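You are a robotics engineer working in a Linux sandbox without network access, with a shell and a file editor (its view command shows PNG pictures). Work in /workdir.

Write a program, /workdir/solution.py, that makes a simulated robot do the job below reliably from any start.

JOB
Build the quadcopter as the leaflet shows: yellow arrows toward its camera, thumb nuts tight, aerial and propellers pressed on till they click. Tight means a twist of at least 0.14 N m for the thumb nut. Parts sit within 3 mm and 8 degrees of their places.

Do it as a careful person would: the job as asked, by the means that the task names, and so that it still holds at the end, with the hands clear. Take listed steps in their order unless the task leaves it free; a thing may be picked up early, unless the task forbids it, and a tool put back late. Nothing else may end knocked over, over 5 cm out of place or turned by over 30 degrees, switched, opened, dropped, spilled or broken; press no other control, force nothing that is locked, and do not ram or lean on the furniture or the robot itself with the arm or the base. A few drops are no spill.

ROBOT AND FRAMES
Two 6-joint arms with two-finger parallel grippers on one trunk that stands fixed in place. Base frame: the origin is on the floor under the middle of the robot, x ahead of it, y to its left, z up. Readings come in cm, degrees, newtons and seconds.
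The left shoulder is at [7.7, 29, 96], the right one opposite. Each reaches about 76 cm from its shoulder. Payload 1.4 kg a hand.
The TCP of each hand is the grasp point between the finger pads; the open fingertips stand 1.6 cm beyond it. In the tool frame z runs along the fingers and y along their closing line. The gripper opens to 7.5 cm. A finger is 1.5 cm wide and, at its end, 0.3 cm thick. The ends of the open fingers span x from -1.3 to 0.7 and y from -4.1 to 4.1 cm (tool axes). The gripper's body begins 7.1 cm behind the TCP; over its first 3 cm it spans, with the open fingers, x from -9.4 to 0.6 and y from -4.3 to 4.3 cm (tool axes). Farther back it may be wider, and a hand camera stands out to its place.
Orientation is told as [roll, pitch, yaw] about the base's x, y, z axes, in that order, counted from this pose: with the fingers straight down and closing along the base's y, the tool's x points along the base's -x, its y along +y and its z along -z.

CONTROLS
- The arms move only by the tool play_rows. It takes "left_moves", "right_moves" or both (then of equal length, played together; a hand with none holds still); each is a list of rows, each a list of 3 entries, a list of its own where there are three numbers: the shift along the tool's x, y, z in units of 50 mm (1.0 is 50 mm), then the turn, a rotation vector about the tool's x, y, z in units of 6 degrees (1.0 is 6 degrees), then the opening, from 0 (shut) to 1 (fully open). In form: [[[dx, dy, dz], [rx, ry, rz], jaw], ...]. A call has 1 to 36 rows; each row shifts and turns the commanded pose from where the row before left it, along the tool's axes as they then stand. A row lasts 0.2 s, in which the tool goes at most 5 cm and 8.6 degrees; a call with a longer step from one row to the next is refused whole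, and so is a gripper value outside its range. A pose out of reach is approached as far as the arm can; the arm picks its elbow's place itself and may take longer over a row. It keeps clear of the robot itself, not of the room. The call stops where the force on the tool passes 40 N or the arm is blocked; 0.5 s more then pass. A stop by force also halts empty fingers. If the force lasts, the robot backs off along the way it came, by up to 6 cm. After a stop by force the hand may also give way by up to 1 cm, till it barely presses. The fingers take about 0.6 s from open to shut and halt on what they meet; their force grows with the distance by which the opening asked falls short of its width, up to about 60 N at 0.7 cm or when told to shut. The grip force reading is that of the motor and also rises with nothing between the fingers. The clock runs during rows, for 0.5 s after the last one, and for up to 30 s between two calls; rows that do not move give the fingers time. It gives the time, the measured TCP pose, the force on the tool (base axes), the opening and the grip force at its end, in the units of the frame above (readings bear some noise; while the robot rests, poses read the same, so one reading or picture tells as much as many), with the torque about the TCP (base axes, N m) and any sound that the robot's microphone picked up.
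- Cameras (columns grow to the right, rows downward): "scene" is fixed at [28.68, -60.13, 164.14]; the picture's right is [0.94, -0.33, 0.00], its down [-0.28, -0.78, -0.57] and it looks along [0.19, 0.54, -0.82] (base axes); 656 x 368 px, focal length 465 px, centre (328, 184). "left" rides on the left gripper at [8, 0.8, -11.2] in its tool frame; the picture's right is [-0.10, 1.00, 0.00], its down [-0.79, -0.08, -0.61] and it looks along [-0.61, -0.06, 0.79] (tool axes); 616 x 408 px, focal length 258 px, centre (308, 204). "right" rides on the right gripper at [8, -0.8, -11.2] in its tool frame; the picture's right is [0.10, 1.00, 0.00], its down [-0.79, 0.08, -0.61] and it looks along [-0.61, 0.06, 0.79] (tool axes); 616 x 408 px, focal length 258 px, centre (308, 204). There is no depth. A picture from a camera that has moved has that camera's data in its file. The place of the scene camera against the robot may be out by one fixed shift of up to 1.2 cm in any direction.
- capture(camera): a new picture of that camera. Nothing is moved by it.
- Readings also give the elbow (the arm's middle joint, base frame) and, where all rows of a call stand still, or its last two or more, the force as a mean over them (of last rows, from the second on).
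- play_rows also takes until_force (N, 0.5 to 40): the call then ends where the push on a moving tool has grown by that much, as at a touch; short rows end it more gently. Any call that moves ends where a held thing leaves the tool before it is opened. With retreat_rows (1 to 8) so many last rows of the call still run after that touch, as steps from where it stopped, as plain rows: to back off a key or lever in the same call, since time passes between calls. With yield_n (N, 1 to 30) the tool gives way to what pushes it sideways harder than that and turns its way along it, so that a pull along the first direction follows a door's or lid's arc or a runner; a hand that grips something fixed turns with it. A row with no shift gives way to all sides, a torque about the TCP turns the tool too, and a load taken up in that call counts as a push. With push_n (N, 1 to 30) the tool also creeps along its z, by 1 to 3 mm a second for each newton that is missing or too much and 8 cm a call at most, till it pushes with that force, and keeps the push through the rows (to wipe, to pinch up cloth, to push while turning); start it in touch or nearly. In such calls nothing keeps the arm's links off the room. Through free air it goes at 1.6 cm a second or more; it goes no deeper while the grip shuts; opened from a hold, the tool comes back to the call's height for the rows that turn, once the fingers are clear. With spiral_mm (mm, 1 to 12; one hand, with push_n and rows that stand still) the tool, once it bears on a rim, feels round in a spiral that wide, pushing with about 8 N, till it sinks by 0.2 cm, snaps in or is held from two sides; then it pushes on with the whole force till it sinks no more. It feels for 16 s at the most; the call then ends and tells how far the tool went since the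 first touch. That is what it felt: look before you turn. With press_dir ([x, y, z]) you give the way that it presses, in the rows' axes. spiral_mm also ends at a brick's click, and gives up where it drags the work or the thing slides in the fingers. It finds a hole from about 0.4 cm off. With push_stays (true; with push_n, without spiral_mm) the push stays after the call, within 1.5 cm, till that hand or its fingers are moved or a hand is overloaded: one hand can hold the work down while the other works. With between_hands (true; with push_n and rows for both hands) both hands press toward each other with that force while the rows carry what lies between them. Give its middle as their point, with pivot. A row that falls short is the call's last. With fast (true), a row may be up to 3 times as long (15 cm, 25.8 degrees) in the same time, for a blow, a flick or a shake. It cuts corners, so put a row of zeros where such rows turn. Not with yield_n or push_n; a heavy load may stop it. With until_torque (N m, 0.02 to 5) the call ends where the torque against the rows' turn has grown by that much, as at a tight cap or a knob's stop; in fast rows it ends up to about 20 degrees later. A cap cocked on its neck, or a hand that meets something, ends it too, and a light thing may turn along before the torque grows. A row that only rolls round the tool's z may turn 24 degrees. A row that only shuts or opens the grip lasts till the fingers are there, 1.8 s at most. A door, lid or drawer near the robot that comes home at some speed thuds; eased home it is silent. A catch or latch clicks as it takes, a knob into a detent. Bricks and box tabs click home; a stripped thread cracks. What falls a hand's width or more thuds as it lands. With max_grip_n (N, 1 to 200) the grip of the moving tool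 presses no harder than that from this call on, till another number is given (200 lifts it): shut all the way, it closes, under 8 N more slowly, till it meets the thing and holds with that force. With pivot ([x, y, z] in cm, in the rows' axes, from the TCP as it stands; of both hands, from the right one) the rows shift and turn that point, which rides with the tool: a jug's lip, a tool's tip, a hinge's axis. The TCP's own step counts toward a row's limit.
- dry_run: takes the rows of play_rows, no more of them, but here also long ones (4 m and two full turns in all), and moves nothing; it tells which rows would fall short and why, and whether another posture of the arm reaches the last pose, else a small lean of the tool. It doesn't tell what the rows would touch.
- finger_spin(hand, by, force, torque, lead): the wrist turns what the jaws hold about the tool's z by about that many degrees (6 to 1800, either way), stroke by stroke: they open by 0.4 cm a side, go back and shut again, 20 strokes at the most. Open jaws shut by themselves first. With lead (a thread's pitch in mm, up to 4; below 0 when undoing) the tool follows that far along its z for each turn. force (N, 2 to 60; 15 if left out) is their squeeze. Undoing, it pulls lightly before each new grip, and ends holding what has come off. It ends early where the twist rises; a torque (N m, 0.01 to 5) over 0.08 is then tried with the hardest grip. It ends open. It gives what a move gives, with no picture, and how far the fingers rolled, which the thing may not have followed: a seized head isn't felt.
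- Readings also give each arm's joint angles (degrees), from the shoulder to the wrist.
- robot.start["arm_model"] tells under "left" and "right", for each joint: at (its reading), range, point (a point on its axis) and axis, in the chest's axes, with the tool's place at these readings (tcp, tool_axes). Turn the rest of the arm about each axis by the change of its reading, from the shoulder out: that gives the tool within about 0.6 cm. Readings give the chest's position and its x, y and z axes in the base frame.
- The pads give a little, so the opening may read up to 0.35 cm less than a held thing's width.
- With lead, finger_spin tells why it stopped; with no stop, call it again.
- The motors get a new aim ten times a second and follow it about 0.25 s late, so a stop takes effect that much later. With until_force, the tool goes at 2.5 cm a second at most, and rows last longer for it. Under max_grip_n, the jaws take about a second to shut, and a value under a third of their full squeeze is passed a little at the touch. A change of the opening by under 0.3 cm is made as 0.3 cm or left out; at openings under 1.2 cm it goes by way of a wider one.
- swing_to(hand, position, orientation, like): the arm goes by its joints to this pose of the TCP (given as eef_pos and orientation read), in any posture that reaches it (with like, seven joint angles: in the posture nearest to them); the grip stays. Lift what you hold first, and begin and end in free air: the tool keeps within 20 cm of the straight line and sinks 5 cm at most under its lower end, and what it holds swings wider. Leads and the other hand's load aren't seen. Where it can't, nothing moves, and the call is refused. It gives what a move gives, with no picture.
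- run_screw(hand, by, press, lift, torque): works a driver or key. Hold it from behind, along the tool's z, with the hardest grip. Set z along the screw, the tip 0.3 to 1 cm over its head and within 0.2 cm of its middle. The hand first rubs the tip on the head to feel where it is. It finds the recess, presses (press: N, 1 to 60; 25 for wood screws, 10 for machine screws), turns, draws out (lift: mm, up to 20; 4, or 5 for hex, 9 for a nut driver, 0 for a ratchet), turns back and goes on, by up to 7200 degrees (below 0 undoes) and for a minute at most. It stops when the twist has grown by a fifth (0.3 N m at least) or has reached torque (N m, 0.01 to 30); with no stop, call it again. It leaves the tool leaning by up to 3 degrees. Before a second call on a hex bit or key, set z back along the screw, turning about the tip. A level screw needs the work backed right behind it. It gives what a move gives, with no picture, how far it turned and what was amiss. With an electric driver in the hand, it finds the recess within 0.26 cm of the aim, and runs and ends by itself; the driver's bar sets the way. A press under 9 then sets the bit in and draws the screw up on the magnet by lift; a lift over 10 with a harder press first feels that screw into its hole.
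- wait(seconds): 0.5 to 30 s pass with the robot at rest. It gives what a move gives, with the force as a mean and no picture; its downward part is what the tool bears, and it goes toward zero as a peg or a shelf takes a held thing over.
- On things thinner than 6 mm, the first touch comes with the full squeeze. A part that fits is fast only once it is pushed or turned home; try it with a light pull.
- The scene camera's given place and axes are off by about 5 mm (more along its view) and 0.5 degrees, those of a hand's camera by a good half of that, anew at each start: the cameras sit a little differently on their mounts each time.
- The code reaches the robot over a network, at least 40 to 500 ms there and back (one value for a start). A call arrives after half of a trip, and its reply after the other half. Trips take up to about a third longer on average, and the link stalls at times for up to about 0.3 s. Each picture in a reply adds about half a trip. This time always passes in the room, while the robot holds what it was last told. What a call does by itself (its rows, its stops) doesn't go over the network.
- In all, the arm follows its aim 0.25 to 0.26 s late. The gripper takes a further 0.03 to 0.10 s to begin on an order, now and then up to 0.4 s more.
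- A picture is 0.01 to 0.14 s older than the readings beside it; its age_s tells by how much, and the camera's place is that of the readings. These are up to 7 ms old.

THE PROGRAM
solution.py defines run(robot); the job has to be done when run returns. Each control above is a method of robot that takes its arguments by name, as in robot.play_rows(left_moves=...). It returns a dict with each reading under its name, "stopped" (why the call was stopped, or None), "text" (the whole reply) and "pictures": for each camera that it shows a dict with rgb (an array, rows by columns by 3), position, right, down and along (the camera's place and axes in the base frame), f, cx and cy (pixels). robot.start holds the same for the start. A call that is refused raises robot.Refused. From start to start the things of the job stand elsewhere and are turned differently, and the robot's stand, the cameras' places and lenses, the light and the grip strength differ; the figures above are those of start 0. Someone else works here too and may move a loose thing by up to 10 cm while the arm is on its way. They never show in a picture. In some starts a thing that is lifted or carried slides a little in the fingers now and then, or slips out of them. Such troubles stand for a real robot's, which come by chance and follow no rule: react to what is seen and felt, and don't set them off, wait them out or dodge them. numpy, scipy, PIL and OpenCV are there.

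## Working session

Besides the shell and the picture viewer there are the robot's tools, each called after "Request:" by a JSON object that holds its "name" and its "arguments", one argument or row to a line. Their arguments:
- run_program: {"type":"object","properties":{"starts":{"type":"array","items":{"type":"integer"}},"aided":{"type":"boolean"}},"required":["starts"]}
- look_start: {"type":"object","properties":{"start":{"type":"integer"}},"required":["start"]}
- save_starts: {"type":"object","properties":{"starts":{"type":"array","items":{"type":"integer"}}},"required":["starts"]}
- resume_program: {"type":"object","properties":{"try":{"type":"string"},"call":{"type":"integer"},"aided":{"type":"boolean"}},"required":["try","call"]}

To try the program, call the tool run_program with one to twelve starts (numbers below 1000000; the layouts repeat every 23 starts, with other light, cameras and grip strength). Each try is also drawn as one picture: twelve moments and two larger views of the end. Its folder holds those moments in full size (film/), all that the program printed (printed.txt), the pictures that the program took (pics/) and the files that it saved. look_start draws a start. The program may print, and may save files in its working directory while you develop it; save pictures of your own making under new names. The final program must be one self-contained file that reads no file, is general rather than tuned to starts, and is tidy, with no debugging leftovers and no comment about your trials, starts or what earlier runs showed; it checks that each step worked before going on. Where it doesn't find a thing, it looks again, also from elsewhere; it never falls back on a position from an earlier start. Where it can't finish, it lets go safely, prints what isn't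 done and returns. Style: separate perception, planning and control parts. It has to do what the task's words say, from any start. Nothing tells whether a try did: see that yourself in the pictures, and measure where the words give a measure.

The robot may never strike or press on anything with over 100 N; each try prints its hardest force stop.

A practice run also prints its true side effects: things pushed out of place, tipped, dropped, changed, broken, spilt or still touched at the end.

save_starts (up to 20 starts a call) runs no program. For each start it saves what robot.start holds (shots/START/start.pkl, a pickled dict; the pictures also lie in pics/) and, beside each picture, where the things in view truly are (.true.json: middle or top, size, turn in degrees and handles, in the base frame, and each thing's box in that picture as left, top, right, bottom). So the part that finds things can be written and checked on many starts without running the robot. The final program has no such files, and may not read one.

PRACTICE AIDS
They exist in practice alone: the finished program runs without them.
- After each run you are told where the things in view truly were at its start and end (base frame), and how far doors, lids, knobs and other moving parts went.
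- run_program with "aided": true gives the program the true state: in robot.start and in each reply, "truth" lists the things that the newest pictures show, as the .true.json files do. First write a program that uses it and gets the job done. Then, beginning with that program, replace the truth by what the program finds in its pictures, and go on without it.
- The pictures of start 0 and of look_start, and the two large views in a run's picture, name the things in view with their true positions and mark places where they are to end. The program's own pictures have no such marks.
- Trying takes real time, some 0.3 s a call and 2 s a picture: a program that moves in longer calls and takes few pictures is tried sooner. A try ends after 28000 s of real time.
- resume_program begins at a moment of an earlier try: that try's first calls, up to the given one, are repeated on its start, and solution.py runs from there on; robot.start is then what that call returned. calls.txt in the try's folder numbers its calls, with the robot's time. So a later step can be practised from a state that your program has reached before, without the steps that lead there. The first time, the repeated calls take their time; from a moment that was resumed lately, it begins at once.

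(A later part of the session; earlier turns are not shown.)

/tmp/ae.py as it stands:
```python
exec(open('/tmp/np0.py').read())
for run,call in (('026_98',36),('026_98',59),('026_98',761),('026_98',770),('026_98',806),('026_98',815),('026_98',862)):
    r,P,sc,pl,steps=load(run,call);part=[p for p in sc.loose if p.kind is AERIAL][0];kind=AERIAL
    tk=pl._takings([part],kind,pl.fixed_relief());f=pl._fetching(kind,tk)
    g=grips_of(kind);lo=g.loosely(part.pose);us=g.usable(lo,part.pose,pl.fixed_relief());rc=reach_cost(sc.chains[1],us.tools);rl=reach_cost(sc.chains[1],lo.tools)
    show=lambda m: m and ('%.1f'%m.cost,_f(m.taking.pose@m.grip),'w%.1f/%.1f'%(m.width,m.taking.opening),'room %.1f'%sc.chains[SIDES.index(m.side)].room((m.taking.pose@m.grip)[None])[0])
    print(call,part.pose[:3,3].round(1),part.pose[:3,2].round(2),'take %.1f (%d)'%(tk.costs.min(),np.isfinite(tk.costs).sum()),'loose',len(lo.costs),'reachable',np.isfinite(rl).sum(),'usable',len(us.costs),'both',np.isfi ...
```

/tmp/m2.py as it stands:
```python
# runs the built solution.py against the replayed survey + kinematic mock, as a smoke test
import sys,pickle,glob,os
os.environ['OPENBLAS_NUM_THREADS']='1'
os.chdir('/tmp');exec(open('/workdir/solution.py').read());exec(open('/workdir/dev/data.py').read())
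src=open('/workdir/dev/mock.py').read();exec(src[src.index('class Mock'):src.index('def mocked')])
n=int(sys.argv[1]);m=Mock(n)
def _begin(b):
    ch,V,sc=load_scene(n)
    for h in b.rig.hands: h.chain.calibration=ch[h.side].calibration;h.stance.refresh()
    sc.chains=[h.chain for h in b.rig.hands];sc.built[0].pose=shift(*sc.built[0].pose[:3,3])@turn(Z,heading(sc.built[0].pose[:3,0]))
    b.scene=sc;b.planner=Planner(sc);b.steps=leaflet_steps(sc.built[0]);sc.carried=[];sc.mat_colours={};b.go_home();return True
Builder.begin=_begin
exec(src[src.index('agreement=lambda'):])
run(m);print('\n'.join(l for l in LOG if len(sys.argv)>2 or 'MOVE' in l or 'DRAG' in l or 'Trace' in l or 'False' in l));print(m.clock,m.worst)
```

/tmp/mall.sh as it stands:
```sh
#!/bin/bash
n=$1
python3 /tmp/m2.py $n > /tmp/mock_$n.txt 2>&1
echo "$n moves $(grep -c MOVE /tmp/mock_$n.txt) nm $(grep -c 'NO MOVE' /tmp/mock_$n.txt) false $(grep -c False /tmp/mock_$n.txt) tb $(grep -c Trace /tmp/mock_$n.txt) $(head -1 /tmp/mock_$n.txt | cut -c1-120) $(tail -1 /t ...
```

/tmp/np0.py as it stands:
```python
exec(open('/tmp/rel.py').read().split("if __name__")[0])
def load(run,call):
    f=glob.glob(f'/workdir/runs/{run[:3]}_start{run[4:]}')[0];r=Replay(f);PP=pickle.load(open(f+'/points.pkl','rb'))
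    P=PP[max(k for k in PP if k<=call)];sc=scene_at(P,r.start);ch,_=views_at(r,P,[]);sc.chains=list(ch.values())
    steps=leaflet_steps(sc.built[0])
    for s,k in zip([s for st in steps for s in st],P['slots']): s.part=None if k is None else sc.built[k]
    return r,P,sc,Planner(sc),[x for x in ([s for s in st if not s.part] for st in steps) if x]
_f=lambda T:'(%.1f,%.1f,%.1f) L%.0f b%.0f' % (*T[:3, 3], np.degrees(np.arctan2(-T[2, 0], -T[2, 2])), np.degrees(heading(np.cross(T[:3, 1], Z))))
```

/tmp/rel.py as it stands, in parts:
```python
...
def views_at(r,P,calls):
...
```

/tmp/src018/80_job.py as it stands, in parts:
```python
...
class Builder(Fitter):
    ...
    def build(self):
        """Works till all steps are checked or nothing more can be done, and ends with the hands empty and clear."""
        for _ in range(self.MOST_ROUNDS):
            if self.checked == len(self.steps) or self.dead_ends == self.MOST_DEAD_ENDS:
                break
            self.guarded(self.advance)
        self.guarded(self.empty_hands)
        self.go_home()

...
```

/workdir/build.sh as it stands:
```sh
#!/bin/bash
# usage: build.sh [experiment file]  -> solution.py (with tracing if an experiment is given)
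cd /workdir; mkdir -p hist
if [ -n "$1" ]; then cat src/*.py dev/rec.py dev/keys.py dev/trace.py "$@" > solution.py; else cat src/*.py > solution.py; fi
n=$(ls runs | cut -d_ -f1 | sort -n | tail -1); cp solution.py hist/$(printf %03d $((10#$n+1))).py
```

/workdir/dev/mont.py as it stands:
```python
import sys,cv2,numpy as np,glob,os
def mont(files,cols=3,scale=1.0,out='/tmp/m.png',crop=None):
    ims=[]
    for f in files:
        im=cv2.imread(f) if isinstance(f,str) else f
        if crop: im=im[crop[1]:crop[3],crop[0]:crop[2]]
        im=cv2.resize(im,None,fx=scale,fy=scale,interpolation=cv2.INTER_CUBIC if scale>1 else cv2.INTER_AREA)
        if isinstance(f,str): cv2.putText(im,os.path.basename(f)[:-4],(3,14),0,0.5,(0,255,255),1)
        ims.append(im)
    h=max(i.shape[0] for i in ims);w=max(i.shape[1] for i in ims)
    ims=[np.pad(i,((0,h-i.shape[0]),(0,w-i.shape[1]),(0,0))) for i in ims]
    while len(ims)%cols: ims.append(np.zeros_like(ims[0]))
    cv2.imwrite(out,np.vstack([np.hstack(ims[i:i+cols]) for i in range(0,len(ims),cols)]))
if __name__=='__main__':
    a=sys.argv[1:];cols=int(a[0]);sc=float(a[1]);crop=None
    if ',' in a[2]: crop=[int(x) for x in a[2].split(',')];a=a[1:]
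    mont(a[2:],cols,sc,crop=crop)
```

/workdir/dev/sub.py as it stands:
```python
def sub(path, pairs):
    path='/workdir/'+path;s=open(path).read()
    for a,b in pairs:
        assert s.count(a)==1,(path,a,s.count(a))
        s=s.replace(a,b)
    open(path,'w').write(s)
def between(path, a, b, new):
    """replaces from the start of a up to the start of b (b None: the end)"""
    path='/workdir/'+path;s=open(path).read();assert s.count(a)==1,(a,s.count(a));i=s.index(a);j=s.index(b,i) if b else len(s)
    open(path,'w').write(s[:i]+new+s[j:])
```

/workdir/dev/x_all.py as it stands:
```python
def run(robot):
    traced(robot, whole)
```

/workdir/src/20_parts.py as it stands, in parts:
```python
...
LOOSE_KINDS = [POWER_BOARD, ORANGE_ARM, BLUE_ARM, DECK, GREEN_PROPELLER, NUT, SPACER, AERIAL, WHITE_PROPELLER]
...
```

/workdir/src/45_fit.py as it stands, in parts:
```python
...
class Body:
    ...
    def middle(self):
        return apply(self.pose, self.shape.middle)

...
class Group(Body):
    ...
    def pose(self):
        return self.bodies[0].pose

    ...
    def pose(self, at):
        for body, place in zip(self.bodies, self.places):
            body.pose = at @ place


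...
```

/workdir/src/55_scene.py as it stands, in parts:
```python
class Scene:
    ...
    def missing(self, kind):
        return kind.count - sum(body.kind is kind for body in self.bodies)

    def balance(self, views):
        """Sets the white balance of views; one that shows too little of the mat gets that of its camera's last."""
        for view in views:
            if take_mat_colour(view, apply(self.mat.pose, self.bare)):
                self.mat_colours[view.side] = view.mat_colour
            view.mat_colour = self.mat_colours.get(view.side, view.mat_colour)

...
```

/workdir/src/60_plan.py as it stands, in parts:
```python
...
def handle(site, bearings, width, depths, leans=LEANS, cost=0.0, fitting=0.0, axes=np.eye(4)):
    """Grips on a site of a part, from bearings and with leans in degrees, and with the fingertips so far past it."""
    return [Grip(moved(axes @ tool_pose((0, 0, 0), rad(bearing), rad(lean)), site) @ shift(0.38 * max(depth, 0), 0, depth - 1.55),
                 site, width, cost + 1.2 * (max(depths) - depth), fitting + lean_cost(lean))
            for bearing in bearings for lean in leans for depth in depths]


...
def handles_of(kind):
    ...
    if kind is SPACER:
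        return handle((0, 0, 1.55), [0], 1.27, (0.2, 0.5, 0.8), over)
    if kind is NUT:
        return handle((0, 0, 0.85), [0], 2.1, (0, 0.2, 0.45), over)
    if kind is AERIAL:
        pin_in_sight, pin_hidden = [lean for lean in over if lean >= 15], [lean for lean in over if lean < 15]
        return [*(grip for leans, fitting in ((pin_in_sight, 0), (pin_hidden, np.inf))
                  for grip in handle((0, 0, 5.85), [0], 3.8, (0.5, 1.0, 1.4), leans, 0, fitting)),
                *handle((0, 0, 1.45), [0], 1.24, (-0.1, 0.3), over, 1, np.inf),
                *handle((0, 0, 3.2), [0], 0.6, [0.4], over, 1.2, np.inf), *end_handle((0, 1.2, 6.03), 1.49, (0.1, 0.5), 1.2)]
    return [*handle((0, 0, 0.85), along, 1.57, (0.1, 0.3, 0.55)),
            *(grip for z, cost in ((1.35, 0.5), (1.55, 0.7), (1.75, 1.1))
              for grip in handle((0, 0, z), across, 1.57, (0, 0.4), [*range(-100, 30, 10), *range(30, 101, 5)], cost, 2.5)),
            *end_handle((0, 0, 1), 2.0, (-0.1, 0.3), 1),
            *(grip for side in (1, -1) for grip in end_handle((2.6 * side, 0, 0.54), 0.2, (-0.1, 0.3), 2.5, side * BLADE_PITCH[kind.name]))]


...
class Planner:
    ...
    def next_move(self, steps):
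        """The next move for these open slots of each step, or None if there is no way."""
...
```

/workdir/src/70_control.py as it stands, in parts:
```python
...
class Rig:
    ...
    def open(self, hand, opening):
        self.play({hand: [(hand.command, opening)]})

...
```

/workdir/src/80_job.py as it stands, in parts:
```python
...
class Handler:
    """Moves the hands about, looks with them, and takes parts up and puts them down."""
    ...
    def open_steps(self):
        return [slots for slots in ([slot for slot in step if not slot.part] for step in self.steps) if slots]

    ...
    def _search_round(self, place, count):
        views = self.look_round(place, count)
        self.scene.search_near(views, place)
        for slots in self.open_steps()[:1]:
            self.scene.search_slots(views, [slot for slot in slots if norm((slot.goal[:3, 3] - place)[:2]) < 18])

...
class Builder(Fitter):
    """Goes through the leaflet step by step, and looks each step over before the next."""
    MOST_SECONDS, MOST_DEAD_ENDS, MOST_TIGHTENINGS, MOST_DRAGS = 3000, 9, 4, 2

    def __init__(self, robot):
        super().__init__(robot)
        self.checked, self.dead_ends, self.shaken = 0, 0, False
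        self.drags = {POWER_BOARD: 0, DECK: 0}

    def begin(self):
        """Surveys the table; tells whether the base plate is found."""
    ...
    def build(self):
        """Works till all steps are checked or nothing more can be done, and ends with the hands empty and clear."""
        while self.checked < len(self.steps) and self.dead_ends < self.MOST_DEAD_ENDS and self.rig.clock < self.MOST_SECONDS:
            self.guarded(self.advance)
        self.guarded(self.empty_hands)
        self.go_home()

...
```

```bash
cd /workdir; cat > /tmp/e2.py <<'EOF'
exec(open('/workdir/dev/sub.py').read())
sub('src/80_job.py',[
("MOST_SECONDS, MOST_DEAD_ENDS, MOST_TIGHTENINGS, MOST_DRAGS = 3000, 9, 4, 2","MOST_ROUNDS, MOST_SECONDS, MOST_DEAD_ENDS, MOST_TIGHTENINGS, MOST_DRAGS = 150, 3000, 9, 4, 2"),
("""        while self.checked < len(self.steps) and self.dead_ends < self.MOST_DEAD_ENDS and self.rig.clock < self.MOST_SECONDS:
""","""        for _ in range(self.MOST_ROUNDS):
            if self.checked == len(self.steps) or self.dead_ends >= self.MOST_DEAD_ENDS or self.rig.clock > self.MOST_SECONDS:
                break
"""),
])
EOF
python3 /tmp/e2.py; grep -n "SET ASIDE" -B14 -A30 runs/026_start104/trace.txt | cut -c1-190 | head -100; python3 /tmp/ae.py
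```

```text
98- 202.4 #147 glide [-0.6 0.6 -0.8 0.3 0.1 -0.1] miss [-0.5 0.4 1.3 0. 0.2 -0.1] F [ 2.9 -0.9 -0.5] 
99- 204.0 #148 press 5 3 part [-0.2 1.4 -2.4 0.1 0.3 0.2] F [ 8.1 -5.7 2.5] 
100- 205.1 #149 press 3 0 part [-0.3 -0.7 2.1 0.1 -0. -0.1] F [-7. 6.6 -1.2] 
101- 206.1 #150 glide [ 2.5 -0.7 -2.6 -0.1 0. 0.1] miss [-0.3 1. -0.8 0.1 -0.2 -0. ] F [-3.1 2.2 0.1] 
102- 207.1 #151 glide [ 0.3 -1. 0.8 -0.1 0.2 0. ] miss [ 0.4 -0.9 -0.4 -0.1 0.1 -0.1] F [-1.6 1.5 0. ] 
103- 208.7 #152 press 5 3 part [-1.1 1.7 -4.1 0.1 0.1 0.2] F [ 0.5 -0.3 0.9] 
104- 208.7 #152 engaged True
105- 211.9 #153 press 13 2 part [ 0. 0.8 -1.8 0.1 -0. 0.1] F [-5.6 4.1 4.5] 
106- 211.9 #155 measure [0.17] [-1.8 -0.2 0.5 0. -1.7 1.1] fix [-1. -1.1 1.8 0. 0.2 -0.2] [-0.1 -0. -0.3 0. -0.1 -0.1]
107- 211.9 #155 IN HAND [ -2.6 -4.6 -0.7 -5.4 -0.5 -13.8] 0.26
108- 211.9 #155 measure [0.23] [ 0.1 0.1 -0.3 0.5 -0.1 -0.7] fix [-1.1 -1.2 1.8 0.1 0.2 -0.2] [-0.1 -0. -0.3 0. -0.1 -0.1]
109- 211.9 #155 lowered False [ 6. -1.1 2.8 -3.1 -6.7 12.6]
110- 215.9 #157 glide [-0.7 0. 54.3 -0.1 0.2 -0. ] miss [-0.2 1.1 0.9 0. 0.2 -0. ] F [ 1.2 0.2 -1.2] 
111- 215.9 #157 ADAPTED [ -4.3 -4.8 -0.4 -5.3 -2. -12.8] None None
112: 215.9 #157 SET ASIDE
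113- 218.6 #158 travel left True [-1.1 -1.2 0. 0.1 0.3 0.1] other (44.0,-40.0,95.9) L15 b0
114- 218.6 #159 IN HAND [ 1.4 4.6 -1.2 5.2 0.2 10.7] 0.32
115- 218.6 #159 ADAPTED [ 3.3 5. -1.4 5.3 3.6 12.4] spot (43.7,20.8,76.8) L48 b26
116- 220.6 #160 travel left True [-3. -0.4 -3.4 0.1 0.7 0. ] other (44.0,-40.0,95.9) L15 b0
117- 222.1 #162 glide [ 3.3 0.6 -21.7 0.1 -0.5 -0.1] miss [-1.3 2.1 -1.5 0.2 0.6 -0.1] F [-0.3 -0.2 0. ] 
118- 223.1 #163 glide [ 1.3 -2.1 -3. -0.2 -0.6 0.1] miss [ 0.7 0.7 0.4 0.4 -0.2 0.3] F [0.2 0.6 1.1] 
119- 226.4 #166 glide [ 0. 0. 30. 0. 0. 0.] miss [ 2.6 -0.8 2.8 -0.4 -0.7 -0.1] F [ 0.2 0.2 -0.3] 
120- 227.5 #167 glide [ 0. 0. 25.3 0. 0. 0. ] miss [ 0.2 -1.3 1.6 0.1 -0.1 -0.2] F [ 0.9 -0.2 1.5] 
121- 227.5 #168 refit blue motor arm 0.54 [-1.2 -1.7 0.2 0.7 -1.9 -0.1]
122- 231.7 #169 travel left True [-0.2 1. 1.1 0. -0. 0.2] other (60.0,-7.1,90.9) L46 b97
123- 237.1 #172 travel left True [ 0.1 -0.7 2.8 0.3 -0.4 0.2] other (47.7,-6.0,83.0) L10 b-30
124- 237.1 #174 MOVE blue motor arm left (43.2,20.5,76.9) L50 b26 -> (58.5,10.8,77.9) L40 b45 rear right blue motor arm cost 5.9
125- 244.4 #175 travel left True [ 1.3 -1.1 2.8 -0.2 -0. -0.2] other (44.0,-39.9,95.6) L14 b-0
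126- 244.4 #176 refit blue motor arm 0.51 [ 0.3 0.6 -0.4 -0.1 0.4 0.1]
127- 246.3 #177 glide [ -0.9 1.8 -47. 0. 0.5 0.3] miss [-2.7 0.6 -2.4 -0. 0.5 0.1] F [-1.9 0.5 0.8] 
128- 248.0 #179 glide [ 10.6 3.7 -11.2 0.1 0.3 0.1] miss [-0.5 0.8 0.3 -0.1 -0.2 0.2] F [-2.1 0. 0.8] 
129- 251.0 #181 glide [ 0. 0. 30. 0. 0. 0.] miss [-0.7 0.5 -0.8 0.2 0.2 0. ] F [-1.1 0.8 -2. ] 
130- 251.0 #182 taken True w 1.52/1.56 [-0.9 0.3 2.6 -0. -0.7 0. ]
131- 254.4 #183 travel left True [-1.3 2. -4.3 -0.1 0.7 -0.1] other (58.8,-7.3,85.7) L41 b42
132- 255.3 #184 glide [ 1.3 -2. -5.7 0.1 -0.7 0.1] miss [ 1.6 -1.1 7.3 -0.3 -0.5 -0.1] F [-3.3 1.9 -0.9] 
133- 255.3 #186 measure [0.35] [ 0.4 0.1 -0.3 -0.1 0.5 -0.2] fix [-0.6 0.9 1.6 -0.2 0.3 -0.1] [-0. -2.2 -0.4 0.3 -0.1 0. ]
134- 256.8 #187 glide [ -1.6 -0.4 -14.3 0.9 -0.2 -0.3] miss [ 0.4 -0.5 1. -0.3 -0.1 0.1] F [ 7.7 -4.6 -0.5] 
135- 256.8 #189 measure [0.33] [ 0.2 -0. -0.2 0.1 0.1 -0.1] fix [-0.6 0.6 2.2 -0.3 0.4 -0.1] [-0.1 -2.4 -0.4 0.2 -0.1 -0. ]
136- 258.1 #190 glide [-0.7 0.6 -2.1 0.5 -0. -0.1] miss [-0.6 0.6 -2.9 -0.1 0.2 0.1] F [ 0.5 0.4 -1.2] 
137- 259.1 #191 glide [ 0.6 -0.6 2.9 0.1 -0.2 -0.1] miss [-0. -1. 2.1 0.2 -0.2 -0. ] F [-3.1 2. -0.2] 
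138- 260.9 #192 press 5 3 part [ -1. 1.5 -11.1 0.2 0.4 0. ] F [-8.6 5.5 0. ] 
139- 260.9 #192 engaged True
140- 264.1 #193 press 12 2 part [-0.2 2.7 -2.2 0.5 0.1 0.4] F [-8. 5.8 2.8] 
141- 264.1 #195 measure [0.34] [ 0.2 -0.1 -0.6 0.3 -0.2 -0.1] fix [-1. -1.1 0.6 0. 0.1 -0. ] [-0.1 -2. -0.7 0.3 -0.1 -0.1]
142- 264.1 #195 lowered True [ 0.1 0.6 -0.5 0.5 -0.6 0.1]
--
154- 279.7 #209 glide [ 0. 0. 30. 0. 0. 0.] miss [ 0.7 -0.3 0.3 0. 0.2 -0.1] F [ 1.2 0.1 -1.9] 
155- 279.7 #210 taken True w 1.52/1.56 [-1.2 0.3 -0.5 0.1 0.2 -0. ]
156- 284.8 #211 travel left True [-1.3 2.1 -2. 0.2 0.3 0.5] other (49.7,-6.2,84.2) L7 b-9
157- 286.0 #212 glide [ 1.3 -2.1 -8. -0.2 -0.3 -0.5] miss [-1.5 0.8 2.8 0.2 0.5 0.1] F [ 3.1 -0.5 1.5] 
158- 286.0 #214 measure [0.01] [-0.8 -0.2 0.2 0. 0.6 -0.2] fix [ 0.4 1.5 -0.4 -0.1 0.2 -0.4] [-1.7 -0.7 -0.6 0.2 -0.1 -0. ]
159- 289.2 #215 travel left True [-2.9 2.2 -5.2 0.6 0.8 0.2] other (55.7,-3.9,82.0) L20 b7
160- 290.1 #216 glide [ 2.9 -2.2 -4.8 -0.6 -0.8 -0.2] miss [-1.7 1. 3. 0.3 0.4 -0.1] F [ 1.1 -0.3 2.6] 
161- 290.1 #218 measure [0.01] [-0.9 -0.6 0.7 -0.3 0.1 0.7] fix [ 0.3 1.2 -0.4 -0.1 0.1 -0.3] [-1.3 -1. -0.6 0.3 -0. 0.1]
162- 293.6 #219 travel left True [-2.3 0.5 -4.8 0.3 0.5 -0. ] other (45.2,-5.9,84.8) L41 b-7
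163- 294.5 #220 glide [ 2.3 -0.5 -5.2 -0.3 -0.5 0. ] miss [-1.6 0.3 2.3 0.1 0.5 -0.1] F [-4.5 1.9 2.4] 
164- 294.5 #222 measure [0.01] [-0.6 -0.3 3.2 -0.4 1. 0.6] fix [-0.3 -0.7 -0.7 -0.1 0.1 -0.2] [-1.5 -0.1 0.4 -0. 0.1 -0.1]
165- 297.5 #223 travel left True [-3.5 0.5 -7. 0.8 1. -0.1] other (45.8,-5.2,85.7) L41 b0
166- 298.5 #224 glide [ 3.5 -0.5 -3. -0.8 -1. 0.1] miss [ 0.8 0.2 1.1 -0.1 -0.1 0.2] F [-3.5 0.4 0. ] 
167- 298.5 #226 measure [0.01] [ 1.9 -0.5 -2.2 0.6 1. -0.1] fix [-0.2 -0.8 -0.2 -0. 0. -0.2] [-0.9 1.5 0.4 -0.2 0.1 -0.2]
168: 298.5 #226 SET ASIDE
169- 303.0 #227 !! REGAIN left [ 8.3 -5.1 28.4 -1.2 -2.6 -0.3]
170- 305.2 #229 !! REGAIN left [ 9.8 -5. 28.3 -1.4 -2.9 -0.1]
171- 306.0 #230 !! travel left False [10.4 -5.2 29.8 -1.8 -3. -0.1] other (44.0,-40.0,96.1) L15 b-0
172- 309.1 #231 !! REGAIN left [ 2.6 -28. 28.6 -6.8 -1.2 -0.9]
173- 311.3 #233 !! REGAIN left [ 2.4 -27.8 28.5 -6.8 -1.1 -0.9]
174- 312.1 #234 !! travel left False [ 2.1 -30.2 30.8 -7.3 -1. -0.8] other (44.0,-40.0,96.1) L15 b-0
175- 314.4 #235 !! REGAIN left [ 12. -33.3 28. -8. -2.8 -2.4]
176- 316.7 #237 !! REGAIN left [ 11.8 -32.9 28.1 -7.8 -3.1 -2.3]
177- 317.5 #238 !! travel left False [ 12. -35.5 29.6 -8.4 -3.1 -2.1] other (44.1,-40.0,96.1) L15 b-0
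178- 319.4 #239 !! stopped in row 6 (left hand): the force on the tool changed by as much as was asked; the commanded pose now lies on the row's line, as far along as the tool got
179- 319.4 #239 !! REGAIN left [0. 0. 0. 0. 0. 0.]
180- 323.3 #243 glide [ 0. 0. 30. 0. 0. 0.] miss [ 1.8 0.1 1.1 -0.4 -0.5 0. ] F [ 0.5 -0.4 -0.2] 
181- 323.3 #243 SEARCH [45.34 17.27 83.55]
182- 329.4 #244 travel left True [-0.9 -0.3 0.1 0.1 0.3 -0.3] other (50.9,8.9,86.9) L31 b142
183- 334.6 #247 travel left True [-0.3 -0.9 0.8 0.4 -0.1 -0.1] other (45.6,5.1,85.4) L42 b26
184- 339.3 #250 travel left True [-0.2 1. -1.5 -0.1 0.2 -0.1] other (30.3,-47.9,100.0) L15 b-0
185- 339.3 #252 SEARCHED [45.34 17.27 76. ] gone [] found [('orange motor arm', array([52.42, 18.51, 76.27]), np.float64(0.01), 0.22)] missing []
186- 349.7 #253 travel left True [-0.8 -0.8 -2.3 0.1 0.3 -0.5] other (46.4,-6.2,83.4) L19 b133
187- 355.7 #256 travel left True [-0.3 -1. 0. 0.5 0.1 0.2] other (48.9,-6.5,82.9) L27 b-17
188- 355.7 #258 MOVE orange motor arm left (47.6,20.9,77.2) L50 b-96 -> (50.4,33.1,79.5) L-40 b96 spot cost 11.7
189- 360.9 #259 travel left True [-0.5 -0.5 -1.2 0.3 0.2 -0.1] other (44.2,-40.1,95.9) L15 b-0
190- 360.9 #260 refit orange motor arm 0.26 [-0.6 -0. -0.1 0.3 0.1 0.5]
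191- 362.5 #261 glide [ -0.5 -0.3 -40.6 -0. -0.1 0.6] miss [-0.8 0.7 -2.3 -0.1 0.2 0.1] F [-1. -0.1 1.4] 
192- 363.7 #263 glide [ 1.1 -0.9 1.2 1.9 -0.2 -0.4] miss [ 1.3 1.1 0.6 -0.4 -0.3 0.3] F [ 1.6 0.3 -0.8] 
193- 365.2 #264 glide [ -3.1 -11.3 -13.6 0.4 0.3 -0.3] miss [-1.4 0.2 -1.7 0. 0.2 0. ] F [2.7 1.3 0.2] 
194- 366.2 #265 glide [ 1.4 -0.2 0.7 -0. -0.2 -0. ] miss [ 0.4 -0.3 0.7 0.1 -0.2 0.1] F [ 1.6 0.6 -0.3] 
195- 369.1 #267 glide [ 0. 0. 30. 0. 0. 0.] miss [-0.3 -0.2 -0.5 0.4 0.5 -0.3] F [-0.8 0.3 -1.2] 
196- 369.1 #268 taken True w 2.66/2.72 [-0. 0.1 2.6 0.6 0.7 0.3]
197- 376.9 #269 travel left True [ 0.5 0.3 1.7 0.4 -0.3 -0.5] other (44.1,-40.1,95.9) L15 b-0
198- 378.6 #271 glide [ -1.1 1. -25.7 -2.2 -0.5 0.6] miss [-1.2 -0.7 -1.6 0.1 -0. -0. ] F [-1.9 -1.6 0.1] 
--
920-1765.0 #1047 press 5 0 part [-1.2 -2.5 -4.9 -0. 0.8 -0.5] F [-5. -2.4 -1.2] 
921-1766.0 #1048 press 2 0 part [ 0.5 -1.4 -2.4 0.3 0. -0.4] F [-6.4 -2.7 1.7] 
922-1766.0 #1048 fast False
923-1768.3 #1050 glide [-1. 0.8 26.5 -0.3 -0. 0.4] miss [-0.2 -1.6 -2.9 0.1 0.5 -0.5] F [ 6.7 2.8 -0.9] 
924-1773.1 #1051 travel right True [-0.3 -1. -5.6 -0.2 0.2 -0.2] other (54.9,15.5,85.5) L28 b12
925-1774.0 #1052 glide [ 0.3 1. -4.4 0.2 -0.2 0.2] miss [-1.2 -2. -5.1 -0.2 0.4 -0.3] F [1.6 0.6 0. ] 
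926-1774.0 #1054 measure [0.06 0.35] [-0.7 -0.1 3. 0.4 0. -0.3] [-0.1 -0.2 -0.1 -0.3 0.2 0.4] fix [ 0.2 -1.3 0.5 -0. 0.1 -0.5] [-0.1 0.4 0.5 -0.2 -0.1 -0.3]
927-1779.6 #1055 travel right True [-1.7 -0.8 -4.7 -0.3 0.5 -0.2] other (44.2,3.9,83.7) L40 b-79
36 [75.1 -3.2 74.3] [-0.88  0.1   0.47] take 11.8 (2) loose 114102 reachable 1677 usable 7517 both 4 ('11.8', '(69.3,-4.4,78.6) L53 b50', 'w1.5/4.3', 'room 0.2') shut True ('24.2', '(69.3,-4.4,78.6) L53 b50', 'w1.5/4.3', 'room 0.2')
59 [76.1 -3.1 74.6] [-0.88  0.1   0.46] take 6.8 (8) loose 111942 reachable 1125 usable 7127 both 14 ('6.8', '(70.0,-2.6,77.8) L51 b-6', 'w3.8/5.5', 'room 1.4') shut True ('11.3', '(54.9,-20.2,77.0) L42 b-8', 'w1.6/3.3', 'room 14.3')
761 [75.2 -3.2 74.2] [-0.88  0.11  0.46] take inf (0) loose 111510 reachable 1597 usable 4500 both 0 None shut  False
770 [75.1 -3.  74.3] [-0.87  0.1   0.48] take inf (0) loose 112023 reachable 1870 usable 5205 both 0 None shut  False
806 [75.3 -3.1 74.2] [-0.87  0.1   0.49] take inf (0) loose 89127 reachable 1649 usable 2141 both 0 None shut  False
815 [75.2 -3.2 74.2] [-0.88  0.11  0.47] take 7.3 (1) loose 111996 reachable 1500 usable 4656 both 1 ('7.3', '(69.2,-2.4,77.5) L51 b-16', 'w3.8/5.5', 'room 0.5') shut  False
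862 [75.2 -3.2 74.2] [-0.87  0.12  0.48] take 7.1 (1) loose 89424 reachable 1615 usable 2233 both 1 ('7.1', '(69.2,-2.3,77.6) L50 b-18', 'w3.8/5.5', 'room 0.5') shut  False
```

```bash
cd /workdir; cat > /tmp/e3.py <<'EOF'
exec(open('/workdir/dev/sub.py').read())
sub('src/60_plan.py',[
("""                *handle((0, 0, 1.45), [0], 1.24, (-0.1, 0.3), over, 1, np.inf),
""","""                *handle((0, 0, 5.85), [0], 3.8, [0.2], over, 3, np.inf), *handle((0, 0, 1.45), [0], 1.24, (-0.1, 0.3), over, 1, np.inf),
"""),
])
EOF
python3 /tmp/e3.py; ./build.sh dev/x_all.py; head -5 /tmp/rel.py; time python3 /tmp/ae.py
```

```text
exec(open('/workdir/dev/env.py').read());exec(open('/workdir/dev/data.py').read())
import re
KIND={k.name:k for k in LOOSE_KINDS+[BASE]}
def scene_at(P,start):
    unpack=lambda B:[Body(KIND[n].shape,p,c,KIND[n]) for n,p,c in B]
36 [75.1 -3.2 74.3] [-0.88  0.1   0.47] take 6.8 (4) loose 128034 reachable 2210 usable 9520 both 8 ('6.8', '(68.9,-2.5,77.8) L45 b-18', 'w3.8/5.5', 'room 0.4') shut False ('24.8', '(69.3,-4.4,78.6) L53 b50', 'w1.5/4.3', 'room 0.2')
59 [76.1 -3.1 74.6] [-0.88  0.1   0.46] take 6.8 (10) loose 125766 reachable 1552 usable 9121 both 19 ('6.8', '(70.0,-2.6,77.8) L51 b-6', 'w3.8/5.5', 'room 1.4') shut False ('11.1', '(54.9,-20.2,77.0) L42 b-8', 'w1.6/3.3', 'room 14.3')
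761 [75.2 -3.2 74.2] [-0.88  0.11  0.46] take 7.6 (2) loose 125280 reachable 2122 usable 5712 both 2 ('7.6', '(69.0,-2.5,77.7) L45 b-19', 'w3.8/5.5', 'room 0.5') shut  False
770 [75.1 -3.  74.3] [-0.87  0.1   0.48] take 6.2 (4) loose 126009 reachable 2476 usable 6568 both 5 ('6.2', '(68.9,-2.4,77.9) L49 b-20', 'w3.8/5.5', 'room 1.5') shut  False
806 [75.3 -3.1 74.2] [-0.87  0.1   0.49] take 6.6 (2) loose 103221 reachable 2283 usable 3397 both 4 ('6.6', '(69.1,-2.4,77.8) L48 b-20', 'w3.8/5.5', 'room 1.0') shut  False
815 [75.2 -3.2 74.2] [-0.88  0.11  0.47] take 6.7 (2) loose 125928 reachable 2011 usable 5761 both 2 ('6.7', '(69.0,-2.4,77.8) L51 b-16', 'w3.8/5.5', 'room 0.7') shut  False
862 [75.2 -3.2 74.2] [-0.87  0.12  0.48] take 6.3 (3) loose 103572 reachable 2193 usable 3506 both 6 ('6.3', '(69.0,-2.4,77.8) L50 b-18', 'w3.8/5.5', 'room 0.6') shut  False
real	0m8.527s
user	0m8.178s
sys	0m0.336s
```

```bash
cd /workdir; (/tmp/mall.sh 6; /tmp/mall.sh 17) > /tmp/a1.txt 2>&1 &
cd /workdir; grep -n "SEARCH" runs/026_start95/trace.txt | tail -8 | cut -c1-220; cat > /tmp/sr.py <<'EOF'
exec(open('/tmp/np0.py').read())
import sys
def test(run,c,n,place):
    r,P,sc,pl,steps=load(run,c-1)
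    calls=[i for i in range(c-30,c+1) if r.L[i][0]=='capture'][-n:]
    ch,V=views_at(r,P,calls);sc.balance(V);sc.carried=[]
    b=Handler.__new__(Handler);b.scene=sc;b.planner=pl;b.steps=steps;b.look_round=lambda p,k:V
    print('missing',[(k.name,sc.missing(k)) for k in LOOSE_KINDS if sc.missing(k)],[s.name for s in b.open_steps()[0]])
    t=time.time();b._search_round(sc.built[0].middle if place is None else place,4)
    print('after',[(k.name,sc.missing(k)) for k in LOOSE_KINDS if sc.missing(k)],[(p.kind.name,p.middle.round(1)) for p in sc.loose],'%.1fs'%(time.time()-t))
    m=pl.next_move(b.open_steps())
    print(m and (m.taking.part.kind.name,m.taking.part.middle.round(1),m.side,_f(m.taking.pose@m.grip),m.leaving.slot and m.leaving.slot.name,m.cost))
test(sys.argv[1],int(sys.argv[2]),int(sys.argv[3]),None)
EOF
head -3 dev/env.py; wait; cat /tmp/a1.txt
```

```text
609:1679.6 #686 SEARCHED [65.5 18.75 76. ] gone [] found [('aerial', array([65.36, 18.64, 76.43]), np.float64(0.28), 0.27)] missing []
700:1867.9 #783 SEARCH [ 64.35 -16.68 81.31]
704:1887.3 #792 SEARCHED [ 64.35 -16.68 76. ] gone [] found [] missing [('white propeller', 1)]
717:1958.0 #828 SEARCHED gone [] found [('white propeller', array([ 35.68, -52.82, 76.18]), np.float64(0.76), 0.18)] missing []
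724:1984.8 #836 SEARCH [ 35.79 -52.82 76.21]
728:1999.2 #845 SEARCHED [ 35.79 -52.82 76. ] gone [] found [] missing [('white propeller', 1)]
741:2065.0 #881 SEARCHED gone [] found [] missing [('white propeller', 1)]
746:2101.3 #894 SEARCHED [53.44 -7.66 78.16] gone [] found [] missing [('white propeller', 1)]
import glob,pickle,sys,os,time
os.environ['OPENBLAS_NUM_THREADS']='1'
for _f in sorted(glob.glob('/workdir/src/*.py')): exec(compile(open(_f).read(),_f,'exec'))
6 moves 28 nm 0 false 34 tb 0 undone: ["front left thumb nut isn't known to be fast", "front right thumb nut isn't known to be fast", "rear right thum 1303.6999999999987 []
17 moves 23 nm 0 false 34 tb 0 undone: ["front left thumb nut isn't known to be fast", "front right thumb nut isn't known to be fast", "rear right thum 1227.0499999999993 []
```

```bash
cd /workdir; python3 /tmp/sr.py 026_95 894 8; python3 /tmp/sr.py 026_95 792 6; W=700 python3 dev/sum.py 026 | cut -c1-700
```

```text
missing [] ['front left green propeller', 'front right white propeller', 'rear left white propeller']
after [] [('green propeller', array([ 48.4, -29.4,  75.9])), ('white propeller', array([ 60.3, -45.5,  76. ])), ('white propeller', array([ 35.7, -52.8,  76.2]))] 0.5s
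('white propeller', array([ 35.7, -52.8,  76.2]), 'right', '(36.0,-52.9,78.1) L-0 b1', 'rear left white propeller', np.float64(7.087942262443559))
missing [] ['front left green propeller', 'front right white propeller', 'rear left white propeller']
after [] [('green propeller', array([ 48.5, -29.5,  76. ])), ('white propeller', array([ 60.3, -45.4,  76.1])), ('white propeller', array([ 37.3, -42.7,  75.9]))] 0.4s
('white propeller', array([ 37.3, -42.7,  75.9]), 'right', '(35.6,-43.5,77.0) L-47 b-150', 'rear left white propeller', np.float64(10.13784219932689))
100  brd~@36 sp~@53 arm~@71 arm+ arm@115Vx arm@116Vx arm@117Vx arm@118Vx arm+ arm+ arm~@173 arm+ brd+ sp+ sp+ sp+ sp+ deck+ nut+T nut+T nut+T nut+T aer+ gp@680ELN gp~@720 gp+ wp+ gp~@803 gp@823Lx gp+ wp~@871 wp+ END1723
102  wp~@36Lx wp~@48 wp~@68 arm@86Lx arm+ arm~@124 arm~@143h arm~@160 arm~@182Lx arm+ arm+ arm+ brd~@282hh brd+ sp@332h+ sp@361Lx sp+ sp+ sp+ deck~@459Lx deck~@470 deck+ nut+T nut+T nut+T nut~@684 nut+T aer~@758 aer+ gp~@805 gp@823x gp~@833Lx gp+ wp+ gp~@915 gp@932Lx gp+ wp~@980x wp~@993DLx wp~@1013 wp+ END1872
103  deck~@36 sp~@52 aer~@70Lx aer~@81 arm+ arm@127A arm+ arm+ arm~@205 arm+ brd@255A brd+ sp+ sp+ sp+ sp+ deck@450Lx deck+ nut@493h+T nut+T nut@647+tT nut+T aer+ gp~@844 gp+ wp+ gp+ wp+ END1994
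104  brd~@36 sp~@53 arm+ arm@100x arm@112hWAh arm+ arm@200AVVV arm~@258 arm+ arm@309Lx arm@329Lx arm@349hEhhhWN arm@448Lx arm+ brd+ sp+ sp+ sp+ sp+ deck+ nut+T nut+T nut+T nut+T aer~@925 aer+ gp~@971 gp+ wp@1018A wp+ gp~@1109 gp+ wp+ END1996
105  aer~@36 arm+ arm~@79x arm~@92 arm+ arm+ arm@161x arm~@172 arm@191Lx arm+ brd~@235 brd~@254 brd+ sp+ sp+ sp+ sp@392x sp+ deck~@437 deck+ nut+T nut@539Lx nut+T nut+T nut+T aer+ gp~@766 gp+ wp+ gp~@847 gp+ wp~@907 wp+ END1930
145  brd~@36 aer~@52 arm+ arm~@98 arm@119h+ arm+ arm~@170 arm+ brd+ sp+ sp+ sp+ sp@341h+ deck~@375 deck@395Lx deck+ nut@440hhE+T nut+T nut@657+tT nut+T aer+ gp~@835 gp+ wp~@883Lx wp@894Lx wp@905Lx wp~@953 wp+ gp~@1001 gp+ wp~@1058 wp+ END1900
147 LL deck~@65 nut~@83 arm+ arm~@126 arm+ arm+ arm~@203 arm+ gp~@256 brd@274A brd+ sp+ sp@372h+ sp+ sp+ deck@465Lx deck+ nut+T nut+T nut+T nut+T aer~@729 aer+ gp+ wp+ gp~@830 gp+ wp+ END1733
94  nut~@36 nut~@56 aer~@73 arm+ arm~@119 arm@136hAL arm~@174 arm+ arm+ arm~@253 arm+ brd~@305D brd~@340x brd~@350Lx brd~@368x brd~@374x brd~@380 brd+ sp+ sp+ sp+ sp+ deck+ nut+T nut+T nut+T nut+T aer+ gp~@844 gp+ wp~@889Lx wp~@900 wp@917x wp@927Lx wp~@945 wp~@964Lx wp+ gp+ wp+ END1857
95  deck~@36 nut~@54Lx sp~@65 arm+ arm~@110 arm+ arm+ arm~@179Lx arm~@191 arm+ brd+ sp@282hh+ sp+ sp+ sp+ deck+ nut+T nut+T nut+T nut+T aer~@675Lx aer~@686 aer+ gp+ wp@759hD wp@834Lx wp~@894
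96  brd~@36 arm+ arm~@82 arm+ arm@126h+ arm~@157 arm+ brd+ sp+ sp+ sp+ sp@337Lx sp@348W+ deck+ nut+T nut+T nut+T nut@652+DtT aer~@726 aer+ gp@769x gp~@781 gp@802h+ wp@834W+ gp~@914 gp~@933 gp+ wp@984
97  brd~@36x brd~@45 nut~@62 sp~@79 brd~@98 arm+ arm~@151 arm+ arm+ arm~@224 arm@242AL arm+ brd+ sp+ sp@397h+ sp+ sp+ deck+ nut+T nut@591+tT nut+T nut+T aer~@809 aer+ gp~@852 gp+ wp+ gp~@922 gp~@940 gp+ wp~@985L wp+ END1803
98  gp~@36Dx aer~@48x wp~@59Lx arm+ arm~@96 arm+ arm+ arm~@168Lx arm~@215 arm+ brd+ sp+ sp+ sp+ sp~@396 sp+ deck@482Lx deck+ nut+T nut+T nut+T nut+T NML NM NML aer~@815Lx aer~@862 aer@882h+ gp~@917 gp+ wp~@972x wp~@978 wp+ gp~@1024 gp+ wp~@1068hA wp@1096x wp+ END2026
```

```bash
cd /workdir; cat src/10_geometry.py | head -40; ./build.sh; python3 -m pyflakes solution.py 2>&1 | head; grep -n -i -E "start [0-9]|trial|try [0-9]|debug|todo|earlier run|practice|truth|open\(|pickle" solution.py | head -20; awk 'length>150' solution.py | wc -l; awk '{ if (length>m) m=length } END {print m}' solution.py; grep -n "print(" solution.py
```

```text
"""Builds the quadcopter of the leaflet with two arms and their hand cameras.

Lengths are in cm and angles in radians unless a name says otherwise. A pose is a 4 x 4 matrix in
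the robot's base frame.
"""
import collections
import contextlib
import functools
import itertools
import math

import cv2
import numpy as np
from scipy import ndimage
from scipy.spatial import ConvexHull
from scipy.spatial.distance import cdist
from scipy.spatial.transform import Rotation

# ======================================================================================== geometry

X, Y, Z = np.eye(3)
rad = np.radians
norm = np.linalg.norm
RANDOM = np.random.default_rng(0)


def unit(v):
    return v / np.maximum(norm(v, axis=-1, keepdims=True), 1e-9)


def wrap(angle):
    return (angle + np.pi) % (2 * np.pi) - np.pi


def skew(v):
    s = np.zeros(np.shape(v)[:-1] + (3, 3))
    s[..., 0, 1], s[..., 0, 2], s[..., 1, 2] = -v[..., 2], v[..., 1], -v[..., 0]
    return s - np.swapaxes(s, -1, -2)


python3.13: No module named pyflakes
1186:            trials = poses[:, None] @ middle @ pose(Rotation.from_rotvec(steps[:, 3:]).as_matrix(), steps[:, :3]) @ inverse(middle)
1187:            scores = self.rate(template, trials.reshape(-1, 4, 4), mat).reshape(len(poses), -1)
1188:            scores -= 2 / kind.shape.radius * angle_between(trials[..., 2, :3], first[:, None, 2, :3]) ** 2
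1189:            poses = trials[np.arange(len(poses)), scores.argmax(1)]
2448:    def open(self, hand, opening):
2659:        self.rig.open(hand, hand.held_width + 0.1 + 2 * play)
4
158
2938:            print("A move was given up:", error)
3032:        print("Not done: " + "; ".join(builder.undone()) + "." if builder.undone() else "The quadcopter is built.")
3034:        print("Not done: the base plate wasn't found, so nothing was built.")
```

```bash
cd /workdir; sed -i "s/sc.carried=\[\]$/sc.carried=[];sc.loose=[p for p in sc.loose if not(p.kind.name=='white propeller' and p.middle[0]<40)]/; s/int(sys.argv\[3\]),None)/int(sys.argv[3]),np.array(eval(sys.argv[4])) if len(sys.argv)>4 else None)/" /tmp/sr.py; python3 /tmp/sr.py 026_95 894 8; python3 /tmp/sr.py 026_95 792 6 "[64.35,-16.68,76.]"; awk 'length>150 {print FILENAME": "FNR": "$0}' src/*.py; python3 - <<'EOF'
import ast,collections
src=open('/workdir/solution.py').read();t=ast.parse(src)
defs=collections.Counter();uses=collections.Counter()
for n in ast.walk(t):
    if isinstance(n,(ast.FunctionDef,ast.ClassDef)): defs[n.name]+=1
    elif isinstance(n,ast.Name): (uses if isinstance(n.ctx,ast.Load) else defs)[n.id]+=1
    elif isinstance(n,ast.Attribute): (uses if isinstance(n.ctx,ast.Load) else defs)[n.attr]+=1
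print([k for k in defs if not uses[k] and not k.startswith('__')])
EOF
```

```text
missing [('white propeller', 1)] ['front left green propeller', 'front right white propeller', 'rear left white propeller']
after [] [('green propeller', array([ 48.4, -29.4,  75.9])), ('white propeller', array([ 60.3, -45.5,  76. ])), ('white propeller', array([ 64.2, -16.7,  80.9]))] 9.3s
('white propeller', array([ 64.2, -16.7,  80.9]), 'right', '(63.3,-17.1,82.6) L41 b23', 'rear left white propeller', np.float64(14.996101984145222))
missing [('white propeller', 1)] ['front left green propeller', 'front right white propeller', 'rear left white propeller']
after [] [('green propeller', array([ 48.5, -29.5,  76. ])), ('white propeller', array([ 60.3, -45.4,  76.1])), ('white propeller', array([ 64.3, -16.6,  81. ]))] 9.8s
('white propeller', array([ 64.3, -16.6,  81. ]), 'right', '(63.4,-17.0,82.7) L41 b23', 'rear left white propeller', np.float64(14.992198806157253))
src/60_plan.py: 192:         return [*(grip for x, fitting in ((2.4, 0), (3.6, 0.4), (6.0, 2.5)) for grip in handle((x, 0, 0.45), along, 1.56, (0.45, 0.7, 1.0), fitting=fitting)),
src/60_plan.py: 258:             costs = exact.costs + abs(twist) * (np.maximum(2.5 * exact.widths, 4) + 2 * exact.costs) + 4 * levelling * np.abs(slopes) + self.PLAY_COSTS[play]
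src/60_plan.py: 530:             tools = tool_pose(rim[:, None, None], bearing + rad([[-25], [0], [25]]), rad([25, 35, 40, 45, 50])).reshape(-1, 4, 4) @ shift(-0.6, 0, -1.55)
src/60_plan.py: 685:     merits = np.abs(unit(sights) @ sideways) + 0.3 * unit(sights)[:, 2] - norm(sights, axis=1) / 25 - norm(tools[:, :3, 3] - present[:3, 3], axis=1) / 150
['on_level', 'DARK', '_']
```

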